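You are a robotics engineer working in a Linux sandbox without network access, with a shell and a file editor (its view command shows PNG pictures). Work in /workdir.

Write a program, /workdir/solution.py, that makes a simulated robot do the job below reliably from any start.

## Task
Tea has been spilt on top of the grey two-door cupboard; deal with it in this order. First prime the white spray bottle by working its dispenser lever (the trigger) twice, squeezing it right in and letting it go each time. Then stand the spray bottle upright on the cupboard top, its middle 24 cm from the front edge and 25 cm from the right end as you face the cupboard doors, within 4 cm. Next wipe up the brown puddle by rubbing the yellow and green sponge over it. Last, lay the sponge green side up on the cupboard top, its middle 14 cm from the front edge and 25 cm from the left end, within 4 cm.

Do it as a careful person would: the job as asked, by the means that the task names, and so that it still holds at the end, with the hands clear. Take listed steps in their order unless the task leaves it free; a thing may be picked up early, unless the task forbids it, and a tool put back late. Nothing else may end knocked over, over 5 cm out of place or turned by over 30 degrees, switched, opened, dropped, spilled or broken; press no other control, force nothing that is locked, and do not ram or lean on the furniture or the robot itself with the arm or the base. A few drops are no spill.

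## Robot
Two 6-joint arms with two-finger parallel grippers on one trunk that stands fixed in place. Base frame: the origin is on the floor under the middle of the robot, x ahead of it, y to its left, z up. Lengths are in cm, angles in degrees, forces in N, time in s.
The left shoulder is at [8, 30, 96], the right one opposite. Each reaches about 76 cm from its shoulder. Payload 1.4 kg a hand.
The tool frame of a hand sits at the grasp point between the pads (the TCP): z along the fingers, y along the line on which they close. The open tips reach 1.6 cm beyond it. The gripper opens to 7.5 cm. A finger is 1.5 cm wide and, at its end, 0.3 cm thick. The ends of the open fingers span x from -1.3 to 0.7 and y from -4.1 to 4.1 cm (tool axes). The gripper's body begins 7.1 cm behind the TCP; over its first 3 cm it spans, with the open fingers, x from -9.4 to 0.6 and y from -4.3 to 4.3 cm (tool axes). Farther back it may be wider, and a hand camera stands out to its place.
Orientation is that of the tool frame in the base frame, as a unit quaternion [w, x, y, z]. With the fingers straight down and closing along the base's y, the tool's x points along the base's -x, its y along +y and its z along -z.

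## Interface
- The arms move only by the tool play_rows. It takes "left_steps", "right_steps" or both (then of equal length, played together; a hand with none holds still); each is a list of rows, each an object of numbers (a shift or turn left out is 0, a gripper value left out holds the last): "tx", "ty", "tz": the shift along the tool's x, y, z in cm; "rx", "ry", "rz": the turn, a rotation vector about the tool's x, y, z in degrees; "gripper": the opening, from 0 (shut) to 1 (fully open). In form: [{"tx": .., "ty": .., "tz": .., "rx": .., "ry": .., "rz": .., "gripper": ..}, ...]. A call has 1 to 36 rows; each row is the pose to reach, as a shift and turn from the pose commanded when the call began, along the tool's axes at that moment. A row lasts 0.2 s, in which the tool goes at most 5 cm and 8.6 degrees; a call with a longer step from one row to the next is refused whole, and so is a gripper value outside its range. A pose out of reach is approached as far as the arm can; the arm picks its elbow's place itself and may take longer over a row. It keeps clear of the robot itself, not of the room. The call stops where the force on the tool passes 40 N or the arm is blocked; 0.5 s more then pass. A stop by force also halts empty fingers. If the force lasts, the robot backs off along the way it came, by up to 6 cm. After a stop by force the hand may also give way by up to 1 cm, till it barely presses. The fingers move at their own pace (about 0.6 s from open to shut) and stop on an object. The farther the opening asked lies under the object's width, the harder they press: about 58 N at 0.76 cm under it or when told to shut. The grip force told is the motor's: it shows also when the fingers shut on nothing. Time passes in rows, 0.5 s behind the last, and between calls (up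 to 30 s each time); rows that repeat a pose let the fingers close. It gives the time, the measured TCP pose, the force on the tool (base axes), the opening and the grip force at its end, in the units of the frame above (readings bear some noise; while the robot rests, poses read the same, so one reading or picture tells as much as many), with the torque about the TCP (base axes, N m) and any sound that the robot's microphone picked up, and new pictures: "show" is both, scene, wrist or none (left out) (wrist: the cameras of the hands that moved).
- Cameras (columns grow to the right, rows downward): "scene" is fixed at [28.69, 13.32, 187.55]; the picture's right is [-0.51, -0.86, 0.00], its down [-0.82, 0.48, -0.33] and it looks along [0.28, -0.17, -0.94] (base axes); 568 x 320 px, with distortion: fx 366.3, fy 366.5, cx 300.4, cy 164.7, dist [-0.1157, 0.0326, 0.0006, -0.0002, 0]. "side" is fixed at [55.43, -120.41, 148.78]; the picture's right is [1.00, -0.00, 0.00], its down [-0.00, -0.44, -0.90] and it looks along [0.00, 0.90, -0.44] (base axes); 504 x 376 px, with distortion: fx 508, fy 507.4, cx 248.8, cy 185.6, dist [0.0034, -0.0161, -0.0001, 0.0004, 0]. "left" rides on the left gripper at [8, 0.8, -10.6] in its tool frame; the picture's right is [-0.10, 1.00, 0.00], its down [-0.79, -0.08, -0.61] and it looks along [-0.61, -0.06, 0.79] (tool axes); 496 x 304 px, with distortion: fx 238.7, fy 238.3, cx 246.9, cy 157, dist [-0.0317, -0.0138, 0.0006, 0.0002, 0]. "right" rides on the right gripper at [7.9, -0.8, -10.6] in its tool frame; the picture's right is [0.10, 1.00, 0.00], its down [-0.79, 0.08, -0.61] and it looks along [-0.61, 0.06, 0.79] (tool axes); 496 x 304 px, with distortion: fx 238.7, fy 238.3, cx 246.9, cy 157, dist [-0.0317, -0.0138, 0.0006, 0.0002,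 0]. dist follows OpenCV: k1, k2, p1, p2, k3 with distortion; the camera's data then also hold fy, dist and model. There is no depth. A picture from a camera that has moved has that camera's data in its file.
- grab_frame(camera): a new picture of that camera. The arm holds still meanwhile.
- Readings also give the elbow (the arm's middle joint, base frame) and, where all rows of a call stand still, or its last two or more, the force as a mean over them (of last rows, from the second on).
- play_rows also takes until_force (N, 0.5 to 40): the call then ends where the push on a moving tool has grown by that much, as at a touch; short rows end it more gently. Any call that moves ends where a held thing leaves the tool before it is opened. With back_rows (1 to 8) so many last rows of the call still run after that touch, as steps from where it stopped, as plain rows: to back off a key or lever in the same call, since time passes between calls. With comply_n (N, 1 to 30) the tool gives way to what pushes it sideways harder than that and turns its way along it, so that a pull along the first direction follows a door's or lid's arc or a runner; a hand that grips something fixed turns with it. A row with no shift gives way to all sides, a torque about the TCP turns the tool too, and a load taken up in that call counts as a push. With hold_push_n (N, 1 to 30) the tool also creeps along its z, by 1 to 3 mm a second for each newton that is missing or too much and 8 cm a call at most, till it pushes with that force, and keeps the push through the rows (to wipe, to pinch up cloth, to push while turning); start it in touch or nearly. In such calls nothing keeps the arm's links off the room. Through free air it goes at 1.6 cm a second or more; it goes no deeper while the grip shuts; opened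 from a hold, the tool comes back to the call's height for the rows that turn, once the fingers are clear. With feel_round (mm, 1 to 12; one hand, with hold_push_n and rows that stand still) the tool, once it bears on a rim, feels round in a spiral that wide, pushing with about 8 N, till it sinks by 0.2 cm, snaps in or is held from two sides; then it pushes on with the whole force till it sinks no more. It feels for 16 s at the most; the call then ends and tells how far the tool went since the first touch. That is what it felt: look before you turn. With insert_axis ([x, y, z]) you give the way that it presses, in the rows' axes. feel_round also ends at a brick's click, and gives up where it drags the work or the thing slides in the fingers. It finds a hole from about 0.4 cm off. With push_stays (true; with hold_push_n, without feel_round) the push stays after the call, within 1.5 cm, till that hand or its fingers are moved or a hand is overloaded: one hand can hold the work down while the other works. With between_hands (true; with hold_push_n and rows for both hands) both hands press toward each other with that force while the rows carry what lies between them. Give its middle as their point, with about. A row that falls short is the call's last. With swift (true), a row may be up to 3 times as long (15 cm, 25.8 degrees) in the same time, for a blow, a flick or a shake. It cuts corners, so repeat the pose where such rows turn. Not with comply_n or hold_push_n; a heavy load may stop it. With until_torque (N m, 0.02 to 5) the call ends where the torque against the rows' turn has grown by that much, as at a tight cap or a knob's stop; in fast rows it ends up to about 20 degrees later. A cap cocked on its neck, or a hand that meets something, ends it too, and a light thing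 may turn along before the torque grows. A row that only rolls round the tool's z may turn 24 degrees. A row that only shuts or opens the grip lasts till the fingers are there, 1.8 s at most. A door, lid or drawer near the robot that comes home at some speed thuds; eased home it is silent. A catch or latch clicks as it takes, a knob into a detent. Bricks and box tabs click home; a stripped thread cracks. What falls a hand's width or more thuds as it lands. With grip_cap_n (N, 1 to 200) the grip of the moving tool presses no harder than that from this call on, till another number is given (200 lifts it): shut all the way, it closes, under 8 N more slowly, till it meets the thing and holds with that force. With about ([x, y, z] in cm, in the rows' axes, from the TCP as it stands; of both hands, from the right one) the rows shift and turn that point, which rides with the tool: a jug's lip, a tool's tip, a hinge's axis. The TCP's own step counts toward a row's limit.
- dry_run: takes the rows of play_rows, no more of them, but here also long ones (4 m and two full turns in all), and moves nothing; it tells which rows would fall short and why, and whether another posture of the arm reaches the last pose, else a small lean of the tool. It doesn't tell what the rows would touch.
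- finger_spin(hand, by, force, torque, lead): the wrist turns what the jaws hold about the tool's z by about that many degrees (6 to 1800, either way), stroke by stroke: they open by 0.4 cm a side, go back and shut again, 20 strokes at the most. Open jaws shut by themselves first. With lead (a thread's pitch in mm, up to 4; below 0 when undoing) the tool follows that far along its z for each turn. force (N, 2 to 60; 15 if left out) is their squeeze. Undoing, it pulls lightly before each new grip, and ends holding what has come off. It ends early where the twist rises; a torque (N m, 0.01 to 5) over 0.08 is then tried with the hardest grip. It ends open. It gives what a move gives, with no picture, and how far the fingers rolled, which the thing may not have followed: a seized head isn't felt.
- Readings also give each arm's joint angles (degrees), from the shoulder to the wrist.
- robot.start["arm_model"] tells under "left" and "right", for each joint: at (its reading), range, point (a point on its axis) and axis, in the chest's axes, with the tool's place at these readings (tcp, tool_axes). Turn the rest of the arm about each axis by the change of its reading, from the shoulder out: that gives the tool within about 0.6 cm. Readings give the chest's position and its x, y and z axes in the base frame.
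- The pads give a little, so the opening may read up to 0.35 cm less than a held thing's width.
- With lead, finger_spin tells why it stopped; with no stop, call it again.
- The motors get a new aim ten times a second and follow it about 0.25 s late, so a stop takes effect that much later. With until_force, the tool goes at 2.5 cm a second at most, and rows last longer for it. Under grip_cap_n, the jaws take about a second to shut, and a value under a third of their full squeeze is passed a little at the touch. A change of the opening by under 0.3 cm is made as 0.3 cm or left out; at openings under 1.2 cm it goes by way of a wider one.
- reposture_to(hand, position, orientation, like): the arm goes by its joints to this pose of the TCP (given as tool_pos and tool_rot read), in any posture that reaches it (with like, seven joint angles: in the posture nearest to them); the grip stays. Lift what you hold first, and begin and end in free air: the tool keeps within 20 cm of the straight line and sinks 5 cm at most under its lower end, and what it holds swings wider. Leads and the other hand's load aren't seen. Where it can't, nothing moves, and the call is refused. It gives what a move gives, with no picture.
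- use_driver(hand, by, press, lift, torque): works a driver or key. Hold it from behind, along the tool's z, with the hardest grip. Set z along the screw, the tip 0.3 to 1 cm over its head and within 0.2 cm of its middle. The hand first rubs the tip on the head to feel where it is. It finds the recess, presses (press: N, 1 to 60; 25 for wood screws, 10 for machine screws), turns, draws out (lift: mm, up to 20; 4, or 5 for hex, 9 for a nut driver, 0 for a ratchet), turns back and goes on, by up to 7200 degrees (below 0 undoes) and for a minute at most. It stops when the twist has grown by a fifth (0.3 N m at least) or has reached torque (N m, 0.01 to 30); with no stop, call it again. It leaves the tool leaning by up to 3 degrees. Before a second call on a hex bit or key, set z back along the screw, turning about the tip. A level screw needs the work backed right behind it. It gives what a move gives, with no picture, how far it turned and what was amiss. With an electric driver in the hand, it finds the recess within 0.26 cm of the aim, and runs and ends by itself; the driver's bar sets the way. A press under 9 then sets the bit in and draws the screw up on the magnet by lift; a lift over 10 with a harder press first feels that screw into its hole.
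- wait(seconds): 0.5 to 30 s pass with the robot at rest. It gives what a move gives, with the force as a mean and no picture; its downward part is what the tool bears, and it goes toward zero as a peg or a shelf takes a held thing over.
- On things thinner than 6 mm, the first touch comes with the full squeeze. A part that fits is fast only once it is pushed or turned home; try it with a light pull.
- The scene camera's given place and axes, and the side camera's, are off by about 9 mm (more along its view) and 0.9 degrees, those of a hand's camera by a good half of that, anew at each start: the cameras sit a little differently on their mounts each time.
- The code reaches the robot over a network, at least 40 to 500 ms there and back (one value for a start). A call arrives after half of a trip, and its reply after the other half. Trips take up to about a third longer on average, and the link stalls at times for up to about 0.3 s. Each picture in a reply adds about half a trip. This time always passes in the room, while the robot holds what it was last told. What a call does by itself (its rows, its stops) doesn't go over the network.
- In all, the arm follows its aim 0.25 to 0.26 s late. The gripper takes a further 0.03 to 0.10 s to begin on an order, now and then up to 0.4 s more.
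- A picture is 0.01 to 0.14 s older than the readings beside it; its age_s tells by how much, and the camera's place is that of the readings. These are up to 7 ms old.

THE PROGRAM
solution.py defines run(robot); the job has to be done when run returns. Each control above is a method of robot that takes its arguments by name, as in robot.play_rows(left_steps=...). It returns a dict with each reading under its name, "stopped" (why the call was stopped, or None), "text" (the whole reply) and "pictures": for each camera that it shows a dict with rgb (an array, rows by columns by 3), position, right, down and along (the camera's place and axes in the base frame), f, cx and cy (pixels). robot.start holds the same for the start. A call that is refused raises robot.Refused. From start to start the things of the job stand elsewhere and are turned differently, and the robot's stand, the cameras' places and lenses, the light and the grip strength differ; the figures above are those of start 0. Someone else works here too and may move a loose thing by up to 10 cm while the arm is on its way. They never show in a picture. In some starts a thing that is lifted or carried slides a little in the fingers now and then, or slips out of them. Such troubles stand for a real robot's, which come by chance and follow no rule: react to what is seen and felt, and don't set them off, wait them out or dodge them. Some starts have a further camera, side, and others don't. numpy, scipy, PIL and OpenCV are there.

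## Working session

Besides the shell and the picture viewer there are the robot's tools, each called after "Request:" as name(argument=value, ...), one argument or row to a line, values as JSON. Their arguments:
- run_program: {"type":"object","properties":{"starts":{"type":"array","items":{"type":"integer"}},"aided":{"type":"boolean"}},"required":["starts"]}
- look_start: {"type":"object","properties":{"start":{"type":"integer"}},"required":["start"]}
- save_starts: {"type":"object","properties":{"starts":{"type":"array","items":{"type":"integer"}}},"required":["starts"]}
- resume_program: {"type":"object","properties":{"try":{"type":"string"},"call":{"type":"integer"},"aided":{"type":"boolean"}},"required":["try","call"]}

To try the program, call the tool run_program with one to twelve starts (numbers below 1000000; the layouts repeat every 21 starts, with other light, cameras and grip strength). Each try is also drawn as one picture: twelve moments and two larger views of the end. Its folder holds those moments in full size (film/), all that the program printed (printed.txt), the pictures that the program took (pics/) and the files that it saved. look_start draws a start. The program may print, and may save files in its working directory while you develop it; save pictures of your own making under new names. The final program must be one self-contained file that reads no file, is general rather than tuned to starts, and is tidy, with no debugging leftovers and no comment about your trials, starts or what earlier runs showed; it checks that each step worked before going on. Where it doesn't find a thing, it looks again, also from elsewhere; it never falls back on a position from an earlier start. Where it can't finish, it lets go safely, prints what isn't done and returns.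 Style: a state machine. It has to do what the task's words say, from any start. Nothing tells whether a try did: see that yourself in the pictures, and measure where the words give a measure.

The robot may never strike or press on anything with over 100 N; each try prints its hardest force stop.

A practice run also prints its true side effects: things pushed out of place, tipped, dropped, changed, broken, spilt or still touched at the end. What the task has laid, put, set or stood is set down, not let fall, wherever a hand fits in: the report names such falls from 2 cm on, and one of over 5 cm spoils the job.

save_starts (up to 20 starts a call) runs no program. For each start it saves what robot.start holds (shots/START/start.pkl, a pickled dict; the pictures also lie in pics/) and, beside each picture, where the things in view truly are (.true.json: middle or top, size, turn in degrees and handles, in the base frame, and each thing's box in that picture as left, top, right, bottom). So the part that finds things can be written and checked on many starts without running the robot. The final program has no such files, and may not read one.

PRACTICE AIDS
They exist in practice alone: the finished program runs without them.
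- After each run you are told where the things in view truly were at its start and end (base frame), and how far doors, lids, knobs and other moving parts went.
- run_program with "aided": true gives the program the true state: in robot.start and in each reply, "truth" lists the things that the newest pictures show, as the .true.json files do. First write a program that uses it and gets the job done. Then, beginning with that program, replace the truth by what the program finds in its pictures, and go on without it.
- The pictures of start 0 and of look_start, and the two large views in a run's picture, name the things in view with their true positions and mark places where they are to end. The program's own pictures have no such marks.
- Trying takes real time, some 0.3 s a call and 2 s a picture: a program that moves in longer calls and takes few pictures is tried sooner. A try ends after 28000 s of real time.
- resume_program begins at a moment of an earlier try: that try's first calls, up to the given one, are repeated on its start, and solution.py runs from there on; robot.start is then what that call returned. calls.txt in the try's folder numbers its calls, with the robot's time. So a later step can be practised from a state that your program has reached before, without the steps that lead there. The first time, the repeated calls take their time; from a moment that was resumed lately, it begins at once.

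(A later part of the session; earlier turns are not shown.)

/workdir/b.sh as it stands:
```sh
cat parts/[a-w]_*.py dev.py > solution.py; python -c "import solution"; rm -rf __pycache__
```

View /workdir/v/l.png

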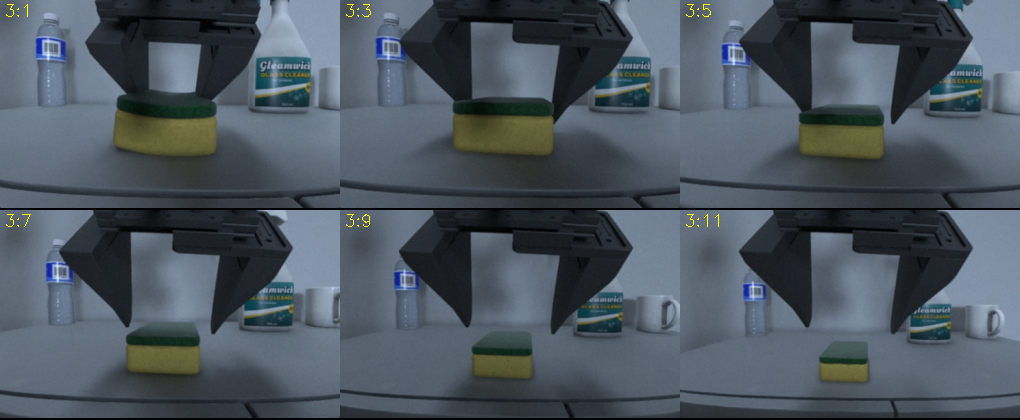

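```bash
cd /workdir && sh b.sh; wc -l parts/*.py dev.py
```

```text
   87 parts/a_geom.py
   98 parts/b_view.py
  162 parts/c_models.py
  222 parts/d_find.py
  196 parts/e_arm.py
  199 parts/f_plan.py
   80 parts/g_scene.py
  253 parts/h_hands.py
  178 parts/i_job.py
   57 parts/x_base.py
   87 dev.py
 1619 total
```

```bash
cd /workdir && cat parts/a_geom.py parts/b_view.py parts/c_models.py parts/d_find.py
```

```text
import itertools
import math
from collections import Counter
from dataclasses import dataclass, replace
from enum import Enum, auto

import cv2
import numpy as np
from scipy.spatial import cKDTree
from scipy.spatial.transform import Rotation

TOP_Z = 80.0
TOP_DEPTH, TOP_LENGTH = 40.0, 80.0
UP = np.array([0.0, 0.0, 1.0])


# ---------------------------------------------------------------- geometry

def rot(vector):
    return Rotation.from_rotvec(np.radians(vector)).as_matrix()


def rotvec(matrix):
    return np.degrees(Rotation.from_matrix(matrix).as_rotvec())


def yawed(angle):
    c, s = np.cos(np.radians(angle)), np.sin(np.radians(angle))
    return np.array([[c, -s, 0.0], [s, c, 0.0], [0.0, 0.0, 1.0]])


def wrap(angle, period=360.0):
    return (angle + period / 2) % period - period / 2


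def heading(vector):
    return float(np.degrees(np.arctan2(vector[1], vector[0])))


def gap(a, b):
    """Distance between two points as seen from above."""
    return float(np.hypot(a[0] - b[0], a[1] - b[1]))


class Pose:
    """A rigid transform: position p and rotation matrix R."""

    def __init__(self, p=(0.0, 0.0, 0.0), R=None):
        self.p = np.array(p, float)
        self.R = np.eye(3) if R is None else R

    def __matmul__(self, other):
        return Pose(self.p + self.R @ other.p, self.R @ other.R)

    def inverse(self):
        return Pose(-self.R.T @ self.p, self.R.T)

    def apply(self, points):
        return np.asarray(points, float) @ self.R.T + self.p

    def shifted(self, shift):
        return Pose(self.p + shift, self.R)

    def blend(self, other, share):
        turn = rotvec(other.R @ self.R.T)
        return Pose(self.p + share * (other.p - self.p), rot(share * turn) @ self.R)

    @property
    def yaw(self):
        return heading(self.R[:, 0])

    @property
    def tilt(self):
        return float(np.degrees(np.arccos(np.clip(self.R[2, 2], -1, 1))))


def standing(xy, yaw):
    """The pose of a thing that rests on the cupboard top."""
    return Pose([xy[0], xy[1], TOP_Z], yawed(yaw))


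def levelled(pose, pivot, axis):
    """A pose set upright about one of its own points, but for a small tilt about an axis."""
    R = rot(axis * np.clip(rotvec(pose.R @ yawed(-pose.yaw)) @ axis, -6, 6)) @ yawed(pose.yaw)
    return Pose(pose.apply(pivot) - R @ pivot, R)


# ---------------------------------------------------------------- pictures

def ramp(value, low, high):
    return np.clip((value - low) / (high - low), 0.0, 1.0)


def blur(image, sigma):
    return cv2.GaussianBlur(image.astype(np.float32), (0, 0), sigma)


def grown(mask, radius):
    disc = cv2.getStructuringElement(cv2.MORPH_ELLIPSE, (2 * radius + 1, 2 * radius + 1))
    return cv2.dilate(mask.astype(np.uint8), disc) > 0


def blobs(mask, least):
    """The pixels (column, row) of each patch of a mask, largest patch first."""
    count, labels, stats, _ = cv2.connectedComponentsWithStats(mask.astype(np.uint8))
    order = sorted(range(1, count), key=lambda k: -stats[k, cv2.CC_STAT_AREA])
    return [np.argwhere(labels == k)[:, ::-1] for k in order if stats[k, cv2.CC_STAT_AREA] >= least]


def balanced(rgb):
    """The picture with its colour cast removed; its prevailing grey becomes (1, 1, 1)."""
    pixels = blur(rgb, 2.0)[::3, ::3].reshape(-1, 3) + 1.0
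    pixels = pixels[(pixels[:, 1] > np.percentile(pixels[:, 1], 35)) & (pixels.max(axis=1) < 250)]
    tint = np.log(pixels[:, [0, 2]] / pixels[:, [1]])
    counts, reds, blues = np.histogram2d(*tint.T, bins=60, range=[[-0.35, 0.25], [-0.17, 0.43]])
    i, j = np.unravel_index(np.argmax(blur(counts, 1.5)), counts.shape)
    nearest = np.argsort(np.hypot(tint[:, 0] - reds[i] - 0.005, tint[:, 1] - blues[j] - 0.005))
    return (rgb / pixels[nearest[:len(nearest) // 4]].mean(axis=0)).astype(np.float32)


def teal(image):
    r, g, b = cv2.split(image + 0.03)
    return ramp(1 - r / g, 0.12, 0.58) * ramp(b / g, 0.72, 0.84) * ramp(b / g, 1.38, 1.22)


def green(image):
    r, g, b = cv2.split(image + 0.03)
    return ramp(1 - r / g, 0.04, 0.26) * ramp(1 - b / g, 0.10, 0.19)


def yellow(image):
    r, g, b = cv2.split(image + 0.03)
    return ramp(1 - b / g, 0.15, 0.45) * ramp(r / g, 0.74, 0.96)


class View:
    """A picture with its camera; pose is the camera's (right, down, along)."""

    def __init__(self, picture):
        self.image = balanced(np.asarray(picture["rgb"])[..., :3])
        self.pose = Pose(picture["position"],
                         np.column_stack([picture[key] for key in ("right", "down", "along")]))
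        self.focal = np.array([picture["f"], picture.get("fy", picture["f"])], float)
        self.centre = np.array([picture["cx"], picture["cy"]], float)
        self.dist = np.array(picture.get("dist", np.zeros(5)), float)
        self.size = np.array(self.image.shape[1::-1])
        self.clear = np.ones(self.image.shape[:2], np.float32)

    def project(self, points):
        local = (np.asarray(points, float) - self.pose.p) @ self.pose.R
        depth = np.maximum(local[..., 2], 0.5)
        x, y = local[..., 0] / depth, local[..., 1] / depth
        k1, k2, p1, p2, k3 = self.dist
        r2 = np.minimum(x * x + y * y, 2.5)
        k = 1 + r2 * (k1 + r2 * (k2 + r2 * k3))
        bent = np.stack([x * k + 2 * p1 * x * y + p2 * (r2 + 2 * x * x),
                         y * k + p1 * (r2 + 2 * y * y) + 2 * p2 * x * y], axis=-1)
        return np.clip(bent * self.focal + self.centre, -3000, 3000)

    def rays(self, pixels):
        flat = (np.asarray(pixels, float).reshape(-1, 1, 2) - self.centre) / self.focal
        xy = cv2.undistortPoints(flat, np.eye(3), self.dist)[:, 0]
        return np.column_stack([xy, np.ones(len(xy))]) @ self.pose.R.T

    def on_level(self, pixels, z):
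        rays = self.rays(pixels)
        return self.pose.p + rays * ((z - self.pose.p[2]) / np.minimum(rays[:, 2:], -1e-3))

    def sample(self, layer, points):
        """Values of a picture layer at a grid of points, zero outside the picture."""
        where = self.project(points).astype(np.float32)
        return cv2.remap(layer, where[..., 0], where[..., 1], cv2.INTER_LINEAR)

    def mask_out(self, points):
        """Marks the pixels within the outline of some points as hidden."""
        self.clear = self.clear.copy()
        cv2.fillConvexPoly(self.clear, cv2.convexHull(self.project(points).astype(np.int32)), 0.0)

    def balance_on(self, points):
        """Makes the prevailing colour at a grid of points the picture's grey."""
        colours = self.sample(blur(self.image, 1.5), points)[self.sample(self.clear, points) > 0.99]
        if len(colours) > 50:
            self.image = self.image / np.median(colours, axis=0)


# ---------------------------------------------------------------- shapes of the things

def ring(a, b, z):
    angles = np.arange(20) * np.pi / 10
    return np.column_stack([a * np.cos(angles), b * np.sin(angles), np.full(20, z)])


def drum(radius, bottom, top):
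    return np.vstack([ring(radius, radius, bottom), ring(radius, radius, top)])


def slab(outline, half_width):
    return np.array([(x, y, z) for x, z in outline for y in (-half_width, half_width)])


def block(xs, ys, zs):
    return np.array(list(itertools.product(xs, ys, zs)), float)


def rounded_block(half_x, half_y, bottom, top, radius=0.6):
    corners = block((radius - half_x, half_x - radius), (radius - half_y, half_y - radius), (0,))
    return np.vstack([drum(radius, bottom, top) + corner for corner in corners])


@dataclass
class Part:
    """A convex piece of a thing with its share of each of the thing's two colours."""
    points: np.ndarray
    colour: tuple
    storey: tuple

    def nearness(self, eye):
        flat = self.points[:, :2]
        aside = np.maximum(np.maximum(flat.min(axis=0) - eye[:2], eye[:2] - flat.max(axis=0)), 0)
        return -max(self.storey[0] - eye[2], eye[2] - self.storey[1], 0), -np.hypot(*aside)


# The bottle's frame: origin in the middle of its foot, x towards the nozzle.
BOTTLE_HEAD = [
    Part(drum(1.41, 17.8, 20.64), (0, 0.5), (17.8, 20.5)),
    Part(drum(1.48, 20.64, 22.39), (1, 0), (20.5, 22.5)),
    Part(drum(0.98, 22.39, 23.45), (1, 0), (22.5, 23.5)),
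    Part(slab([(3.28, 24.19), (3.75, 24.38), (4.44, 22), (4.07, 22)], 0.56), (1, 0), (22, 23.5)),
    Part(slab([(3.93, 20.1), (4.23, 20.1), (4.44, 22), (4.07, 22)], 0.59), (1, 0), (19.9, 22)),
    Part(slab([(-3.4, 23.45), (1.16, 23.45), (4.3, 24.53), (4.3, 26.9), (-2.5, 26.7)], 1.0),
         (0, 1), (23.5, 27)),
    Part(slab([(-3.5, 23.45), (-1.64, 23.45), (-3.2, 22.6), (-3.7, 22.9)], 1.0),
         (0, 1), (22.5, 23.5)),
    Part(block((4.3, 5.5), (-0.66, 0.66), (24.95, 26.19)), (1, 0), (23.5, 27)),
]
BOTTLE = BOTTLE_HEAD + [
    Part(np.vstack([ring(5.3, 2.8, 10.5), ring(1.44, 1.44, 17.8)]), (0, 0.7), (10.5, 17.8)),
    Part(np.vstack([ring(5.3, 2.8, 0), ring(5.3, 2.8, 10.5)]), (0, 0.35), (0, 10.5)),
    Part(block((-4.3, 4.3), (2.3, 2.9), (1, 9)), (0.6, 0.1), (0, 10.5)),
    Part(block((-4.3, 4.3), (-2.9, -2.3), (1, 9)), (0.2, 0.2), (0, 10.5)),
]
COLLAR = np.array([0.0, 0.0, 21.9])
NOZZLE = np.array([4.9, 0.0, 25.6])

# The sponge's frame: origin in the middle of its underside, x along its length.
SPONGE_HALF_LENGTH, SPONGE_HEIGHT = 4.5, 3.2
SPONGE_MIDDLE = np.array([0.0, 0.0, 2.0])
SPONGE = [
    Part(rounded_block(4.5, 3.0, 0.0, 2.4), (0, 1), (0.0, 2.4)),
    Part(rounded_block(4.5, 3.0, 2.4, 3.15), (1, 0), (2.4, 3.2)),
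]


@dataclass
class Match:
    """A fitted pose, how much of the picture it explains, and how closely (1 is perfect)."""
    pose: Pose
    gain: float
    quality: float


class Matcher:
    """Fits the pose of a known shape to colour layers of a picture by drawing and comparing."""

    def __init__(self, view, parts, layers, fineness=4):
        self.view, self.parts, self.fineness = view, parts, fineness
        self.layers = np.dstack(layers)
        self.points = np.vstack([part.points for part in parts])
        self.cuts = np.cumsum([len(part.points) for part in parts])[:-1]
        self.pivot = (self.points.min(axis=0) + self.points.max(axis=0)) / 2

    def window(self, pose, margin):
        pixels = self.view.project(pose.apply(self.points))
        low = np.clip(pixels.min(axis=0) - margin, 0, self.view.size - 2).astype(int)
        high = np.clip(pixels.max(axis=0) + margin, low + 2, self.view.size).astype(int)
        return slice(low[1], high[1]), slice(low[0], high[0])

    def seen(self, window):
        return self.layers[window] * self.view.clear[window][..., None]

    def drawn(self, pose, window):
        rows, columns, depth = self.layers[window].shape
        corner = (window[1].start, window[0].start)
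        pixels = (self.view.project(pose.apply(self.points)) - corner + 0.5) * self.fineness - 0.5
        outlines = np.split((pixels * 16).astype(np.int32), self.cuts)
        eye = pose.inverse().apply(self.view.pose.p)
        canvas = np.zeros((rows * self.fineness, columns * self.fineness, depth), np.uint8)
        for part, outline in sorted(zip(self.parts, outlines), key=lambda e: e[0].nearness(eye)):
            cv2.fillConvexPoly(canvas, cv2.convexHull(outline),
                               [255 * share for share in part.colour], shift=4)
        small = cv2.resize(canvas, (columns, rows), interpolation=cv2.INTER_AREA)
        return small.reshape(rows, columns, depth) * self.view.clear[window][..., None] / 255

    def centred(self, pose, reach=5.0):
        """The pose shifted across the view onto the colours that lie within reach of it."""
        scale = np.linalg.norm(pose.apply(self.pivot) - self.view.pose.p) / self.view.focal[0]
        middles = []
        for window, layers in ((self.window(pose, reach / scale), self.seen),
                               (self.window(pose, 2), lambda own: self.drawn(pose, own))):
            moments = cv2.moments((layers(window).sum(axis=2) > 0.6).astype(np.uint8))
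            if moments["m00"] < 20:
                return pose
            middles.append([moments["m10"] / moments["m00"] + window[1].start,
                            moments["m01"] / moments["m00"] + window[0].start])
        return pose.shifted(self.view.pose.R[:, :2] @ np.subtract(*middles) * scale)

    def rate(self, pose, sigma=1.0):
        window = self.window(pose, 3 * sigma + 2)
        seen, drawn = blur(self.seen(window), sigma), blur(self.drawn(pose, window), sigma)
        both, own = 2 * float((seen * drawn).sum()), float((drawn * drawn).sum())
        return Match(pose, both - own, both / (own + float((seen * seen).sum()) + 1e-6))

    def fit(self, guess, spread, sigmas, rounds=3):
        """Gauss-Newton from a guess; spread is the doubt in x, y, z and the turns about them."""
        middle = guess.apply(self.pivot)

        def posed(change):
            R = rot(change[3:]) @ guess.R
            return Pose(middle + change[:3] - R @ self.pivot, R)

        spread = np.array(spread, float)
        free = np.flatnonzero(spread)
        pixel = np.linalg.norm(middle - self.view.pose.p) / self.view.focal[0]
        steps = 0.8 * pixel * np.array([1, 1, 1, 15, 15, 15])
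        change = np.zeros(6)
        for sigma in np.repeat(sigmas, rounds):
            window = self.window(posed(change), 3 * sigma + 3)
            misfit = blur(self.drawn(posed(change), window) - self.seen(window), sigma).ravel()
            slopes = np.array([
                blur(self.drawn(posed(change + step), window)
                     - self.drawn(posed(change - step), window), sigma).ravel() / (2 * step.sum())
                for step in np.diag(steps)[free]])
            pull = (0.3 + 0.02 * float(misfit @ misfit)) / spread[free] ** 2
            move = np.linalg.solve(slopes @ slopes.T + np.diag(pull),
                                   slopes @ misfit + pull * change[free])
            change[free] -= move / max(1.0, np.abs(move / steps[free]).max() / (3 * sigma))
        return self.rate(posed(change))


def best(matches, count=1):
    return sorted(matches, key=lambda match: -match.gain)[:count]


def accepted(matches, least_quality):
    return next((match.pose for match in best(matches) if match.quality > least_quality), None)


# ---------------------------------------------------------------- finding things

class Plan:
    """A grid of points on a level surface; rows run along x and columns along y."""

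    def __init__(self, low, high, z=TOP_Z, cell=0.25):
        self.cell = cell
        self.xs, self.ys = np.arange(low[0], high[0], cell), np.arange(low[1], high[1], cell)
        x, y = np.meshgrid(self.xs, self.ys, indexing="ij")
        self.points = np.dstack([x, y, np.full_like(x, z)])

    def places(self, blob):
        return self.points[blob[:, 1], blob[:, 0]]


class Top:
    """The cupboard top, given by its corners: front right, front left, back left, back right."""

    def __init__(self, corners):
        own = np.float32([[0, 0], [0, TOP_LENGTH], [TOP_DEPTH, TOP_LENGTH], [TOP_DEPTH, 0]])
        self.corners = np.array(corners, float)
        self.warp = cv2.getPerspectiveTransform(own, np.float32(corners))

    def place(self, from_front, from_right):
        x, y, w = self.warp @ [from_front, from_right, 1.0]
        return np.array([x / w, y / w, TOP_Z])

    def inset(self, points):
        """How far points lie inside the nearest edge."""
        own = (np.multiply(points, [1, 1, 0]) + UP) @ np.linalg.inv(self.warp).T
        own = own[..., :2] / own[..., 2:]
        return np.minimum(own, [TOP_DEPTH, TOP_LENGTH] - own).min(axis=-1)

    def plan(self, z=TOP_Z):
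        return Plan(self.corners.min(axis=0) - 4, self.corners.max(axis=0) + 4, z)


def edge_maps(view, plan, axis, reach):
    """For edges across an axis of a plan: evidence of steps, of thin dark lines, and of bare
    grey. The axis comes first in the maps; reach is an edge's half width in cells."""
    light = np.log(view.sample(view.image, plan.points) + 0.08)
    unseen = (view.sample(view.clear, plan.points) < 0.99) | (blur(light @ [-1, 0, 1], 2) > 0.45)
    known = ~grown(np.pad(unseen[1:-1, 1:-1], 1, constant_values=True), 3 + 3 * reach)
    if axis == 1:
        light, known = light.transpose(1, 0, 2), known.T
    light = cv2.GaussianBlur(light, (0, 0), sigmaX=5.0, sigmaY=0.9)

    def beside(layer, cells):
        return np.roll(layer, cells, axis=0), np.roll(layer, -cells, axis=0)

    step = np.sqrt((np.subtract(*beside(light, reach)) ** 2).mean(axis=2))
    step = np.maximum(step - np.add(*beside(step, 2 + 2 * reach)) / 2, 0)
    line = np.maximum((np.minimum(*beside(light, 2 + reach)) - light).mean(axis=2), 0)
    plain = ramp(np.abs(light[..., 1] - 0.05), 0.4, 0.22) * ramp(np.ptp(light, axis=2), 0.16, 0.08)
    return np.array([step / (step + 0.03) * known, line / (line + 0.03) * known, plain])


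def opposite_edges(maps, across, along, span, width, doubt, marks):
    """The two best lines about a width apart, each as (offset, slope). marks holds evidence
    for each line where the span begins and ends, and for the middle where it begins."""
    columns = np.flatnonzero((along > span[0]) & (along < span[1]))[::3]
    slopes = np.arange(-0.1, 0.101, 0.005)
    cell = across[1] - across[0]
    lean = np.round(slopes[:, None] * (along[columns] - np.mean(span)) / cell).astype(int)
    rows = np.clip(np.arange(len(across))[:, None, None] + lean, 0, len(across) - 1)
    first, second = [maps[k][rows, columns].mean(axis=2) - 8 * slopes ** 2
                     + marks[2 * k][rows[..., 0]] + marks[2 * k + 1][rows[..., -1]] for k in (0, 1)]
    splay = 0.02 * ((slopes[:, None] - slopes) / 0.015) ** 2
    choices = []
    for apart in range(int((width - 3.5 * doubt) / cell), int((width + 3.5 * doubt) / cell) + 1):
        score = first[:-apart, :, None] + second[apart:, None, :] - splay
        score += marks[4][(rows[:-apart, :, None, 0] + rows[apart:, None, :, 0]) // 2]
        i, a, b = np.unravel_index(np.argmax(score), score.shape)
        choices.append((score[i, a, b] - 0.03 * ((apart * cell - width) / doubt) ** 2,
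                        (across[i], slopes[a]), (across[i + apart], slopes[b])))
    score, *lines = max(choices)
    return score, [(offset - slope * np.mean(span), slope) for offset, slope in lines]


def find_top(views):
    """The cupboard top in pictures of one fixed camera. Its front edge is the dark gap behind
    the doors, and the doors part in its middle."""
    plan = Plan((30, -75), (115, 75))
    eye = views[0].pose.p
    slant = abs(eye[1]) / (eye[2] - TOP_Z)
    step, line, plain = np.mean([edge_maps(view, plan, 0, 1) for view in views], axis=0)
    front = (line + 0.5 * np.roll(step, 8, axis=0)) * np.roll(plain, -5, axis=0)
    back = step * np.roll(plain, 5, axis=0)
    reach = int(1.3 + 1.3 * slant)
    step, line, plain = np.mean([edge_maps(view, plan, 1, reach) for view in views], axis=0)
    right, left = [step * np.roll(plain, way * (3 + 2 * reach), axis=0) for way in (-1, 1)]
    columns = np.arange(len(plan.ys))
    onset = np.r_[np.linspace(0, 1, 16), -np.linspace(1, 0, 16)] / 8

    def along(evidence, edge, shift=0.0):
        rows = np.searchsorted(plan.xs[:-1], edge[0] + edge[1] * plan.ys + shift - plan.cell / 2)
        return cv2.dilate(evidence, np.ones((3, 3)))[rows, columns]

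    span = (-30.0, 30.0)
    for _ in range(2):
        long_score, sides = opposite_edges((front, back), plan.xs, plan.ys, span, TOP_DEPTH,
                                           0.5 + 0.3 * slant, np.zeros((5, len(plan.xs))))
        begins = [0.3 * np.convolve(along(*pair), onset, "same") for pair in zip((front, back), sides)]
        marks = [*begins, -begins[0], -begins[1], 0.5 * along(line.T, sides[0], -1.0)]
        end_score, ends = opposite_edges((right, left), plan.ys, plan.xs, (sides[0][0], sides[1][0]),
                                         TOP_LENGTH, 0.9 + 1.2 * slant, marks)
        span = [offset + slope * (sides[0][0] + sides[1][0]) / 2 for offset, slope in ends]
    if min(long_score, end_score) < 0.45:
        return None
    return Top([np.linalg.solve([[1, -sides[i][1]], [-ends[j][1], 1]], [sides[i][0], ends[j][0]])
                for i, j in ((0, 0), (0, 1), (1, 1), (1, 0))])


ON_THE_TOP = (3, 3, 0, 0, 0, 30)


def find_bottle(view, top):
    """The standing spray bottle in a picture of the whole cupboard top."""
    colour = teal(view.image)
    matcher = Matcher(view, BOTTLE, [colour, ramp(view.image.min(axis=2), 1.05, 1.6)], 3)
    guesses = []
    for blob in blobs(blur(colour, 0.7) > 0.35, 4)[:14]:
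        for feature in (COLLAR, NOZZLE):
            spot = view.on_level(blob.mean(axis=0), TOP_Z + feature[2])[0]
            if top.inset(spot) > -6:
                guesses += [standing(spot - yawed(yaw) @ feature, yaw) for yaw in range(0, 360, 20)]
    rough = best([matcher.rate(guess, 1.5) for guess in guesses], 14)
    fits = [matcher.fit(match.pose, ON_THE_TOP, (1.5, 0.8)) for match in rough]
    head = Matcher(view, BOTTLE_HEAD, [colour], 3)
    for match in fits:
        match.gain += 2 * head.rate(match.pose).gain
    return accepted(fits, 0.4)


def find_sponge(view, top):
    """The sponge, green side up, in a picture of the whole cupboard top."""
    colour = green(view.image)
    matcher = Matcher(view, SPONGE, [colour, yellow(view.image) * grown(colour > 0.5, 12)])
    plan = top.plan(TOP_Z + SPONGE_HEIGHT)
    fits = [matcher.fit(standing(plan.places(blob).mean(axis=0), yaw), ON_THE_TOP, (2.5, 1.0))
            for blob in blobs(blur(view.sample(colour, plan.points), 1.5) > 0.5, 120)[:2]
            for yaw in range(0, 180, 45)]
    return accepted(fits, 0.85)


def find_tea(view, top):
    """The patches of tea on the cupboard top, largest first, each as points a cell apart."""
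    image = blur(view.image, 1.0)
    r, g, b = cv2.split(image + 0.03)
    sponge = (green(image) > 0.5) | (b < 0.6 * g)
    bare = ~grown(sponge | (g < 0.3) | (g > 1.4), 3) * view.clear
    plan = top.plan()
    bare = (view.sample(bare, plan.points) > 0.99) & (top.inset(plan.points) > 2.0)
    tint = view.sample((r - b) / g, plan.points)
    ground = bare & (np.abs(tint) < 0.08)
    tint = (tint - blur(tint * ground, 20) / (blur(ground, 20) + 1e-3)) * bare
    return [plan.places(blob) for blob in blobs(tint > 0.09, 4)
            if tint[blob[:, 1], blob[:, 0]].max() > 0.14]


def near_fit(matcher, expected, pivot, yaw_doubt, sigma, least_quality):
    """A thing's pose in a hand camera's picture, sought about the expected pose. Of its tilt
    only the part about the line of sight is kept, which tells how the hand is rolled."""
    middle = expected.apply(pivot)
    ahead = yawed(heading(middle - matcher.view.pose.p))[:, 0]
    guesses = [matcher.centred(Pose(middle - pivot + farther * ahead, yawed(expected.yaw)))
               for farther in (-4, -2, 0, 2, 4)]
    rough = best([matcher.rate(guess, 3 * sigma) for guess in [expected, *guesses]], 3)
    spread = (3, 3, 3, 3, 3, yaw_doubt)
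    closer = best(matcher.fit(match.pose, spread, (4 * sigma, 2 * sigma), 2) for match in rough)
    guess = levelled(closer[0].pose, pivot, ahead)
    found = accepted([matcher.fit(guess, spread, (2 * sigma, sigma))], least_quality)
    return found and levelled(found, pivot, ahead)


def bottle_at_hand(view, expected):
    """The bottle's pose from its teal parts; seen end on, it keeps the yaw that is expected."""
    matcher = Matcher(view, BOTTLE_HEAD, [teal(blur(view.image, 0.5))])
    end_on = abs(wrap(heading(expected.apply(COLLAR) - view.pose.p) - expected.yaw, 180)) < 25
    return near_fit(matcher, expected, COLLAR, 0 if end_on else 8, 1.0, 0.8)


def sponge_at_hand(view, expected):
    """The sponge's pose; seen edge on, it keeps the yaw that is expected."""
    image = blur(view.image, 0.8)
    matcher = Matcher(view, SPONGE, [green(image), ramp(yellow(image), 0.3, 0.9)], 2)
    edge_on = view.pose.p[2] - expected.p[2] < SPONGE_HEIGHT + 5
    return near_fit(matcher, expected, SPONGE_MIDDLE, 0 if edge_on else 8, 1.5, 0.85)


FINGERTIPS = np.array([[0.7, -3.95, 1.6], [0.7, 3.95, 1.6]])


def find_fingers(view, tool):
    """From the open fingers against a light ground: the camera's shift on its mount, in tool
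    axes, and the mask of the pixels that the fingers leave clear."""
    light = blur(view.image.mean(axis=2), 0.8)
    expected = view.project(tool.apply(FINGERTIPS))
    hidden = np.zeros(light.shape, bool)
    tips = []
    for column, row in expected.astype(int):
        patch = light[row - 35:row + 55, column - 45:column + 45]
        level = np.percentile(patch, (4, 70)).mean()
        fingers = [blob for blob in blobs(patch < level, 150) if blob[:, 1].max() == len(patch) - 1]
        if not fingers or fingers[0][:, 1].min() == 0:
            return None
        end = fingers[0][fingers[0][:, 1] <= fingers[0][:, 1].min() + 2]
        tips.append(end.mean(axis=0) + (column - 45, row - 35 - 1.5))
        for blob in blobs(light < level, 2000):
            if blob[:, 1].max() == len(light) - 1:
                hidden[blob[:, 1], blob[:, 0]] = True
    hidden[:int(min(tip[1] for tip in tips)) - 2] = False
    rays = view.rays(tips) @ tool.R
    across = [np.eye(3) - np.outer(ray, ray) / (ray @ ray) for ray in rays]
    eye = np.linalg.solve(sum(across), sum(a @ tip for a, tip in zip(across, FINGERTIPS)))
    shift = eye - tool.inverse().apply(view.pose.p)
    miss = np.linalg.norm(across[0] @ (FINGERTIPS[0] - eye))
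    if np.linalg.norm(shift) > 2.5 or miss > 0.25:
        return None
    return shift, (~grown(hidden, 2)).astype(np.float32)
```

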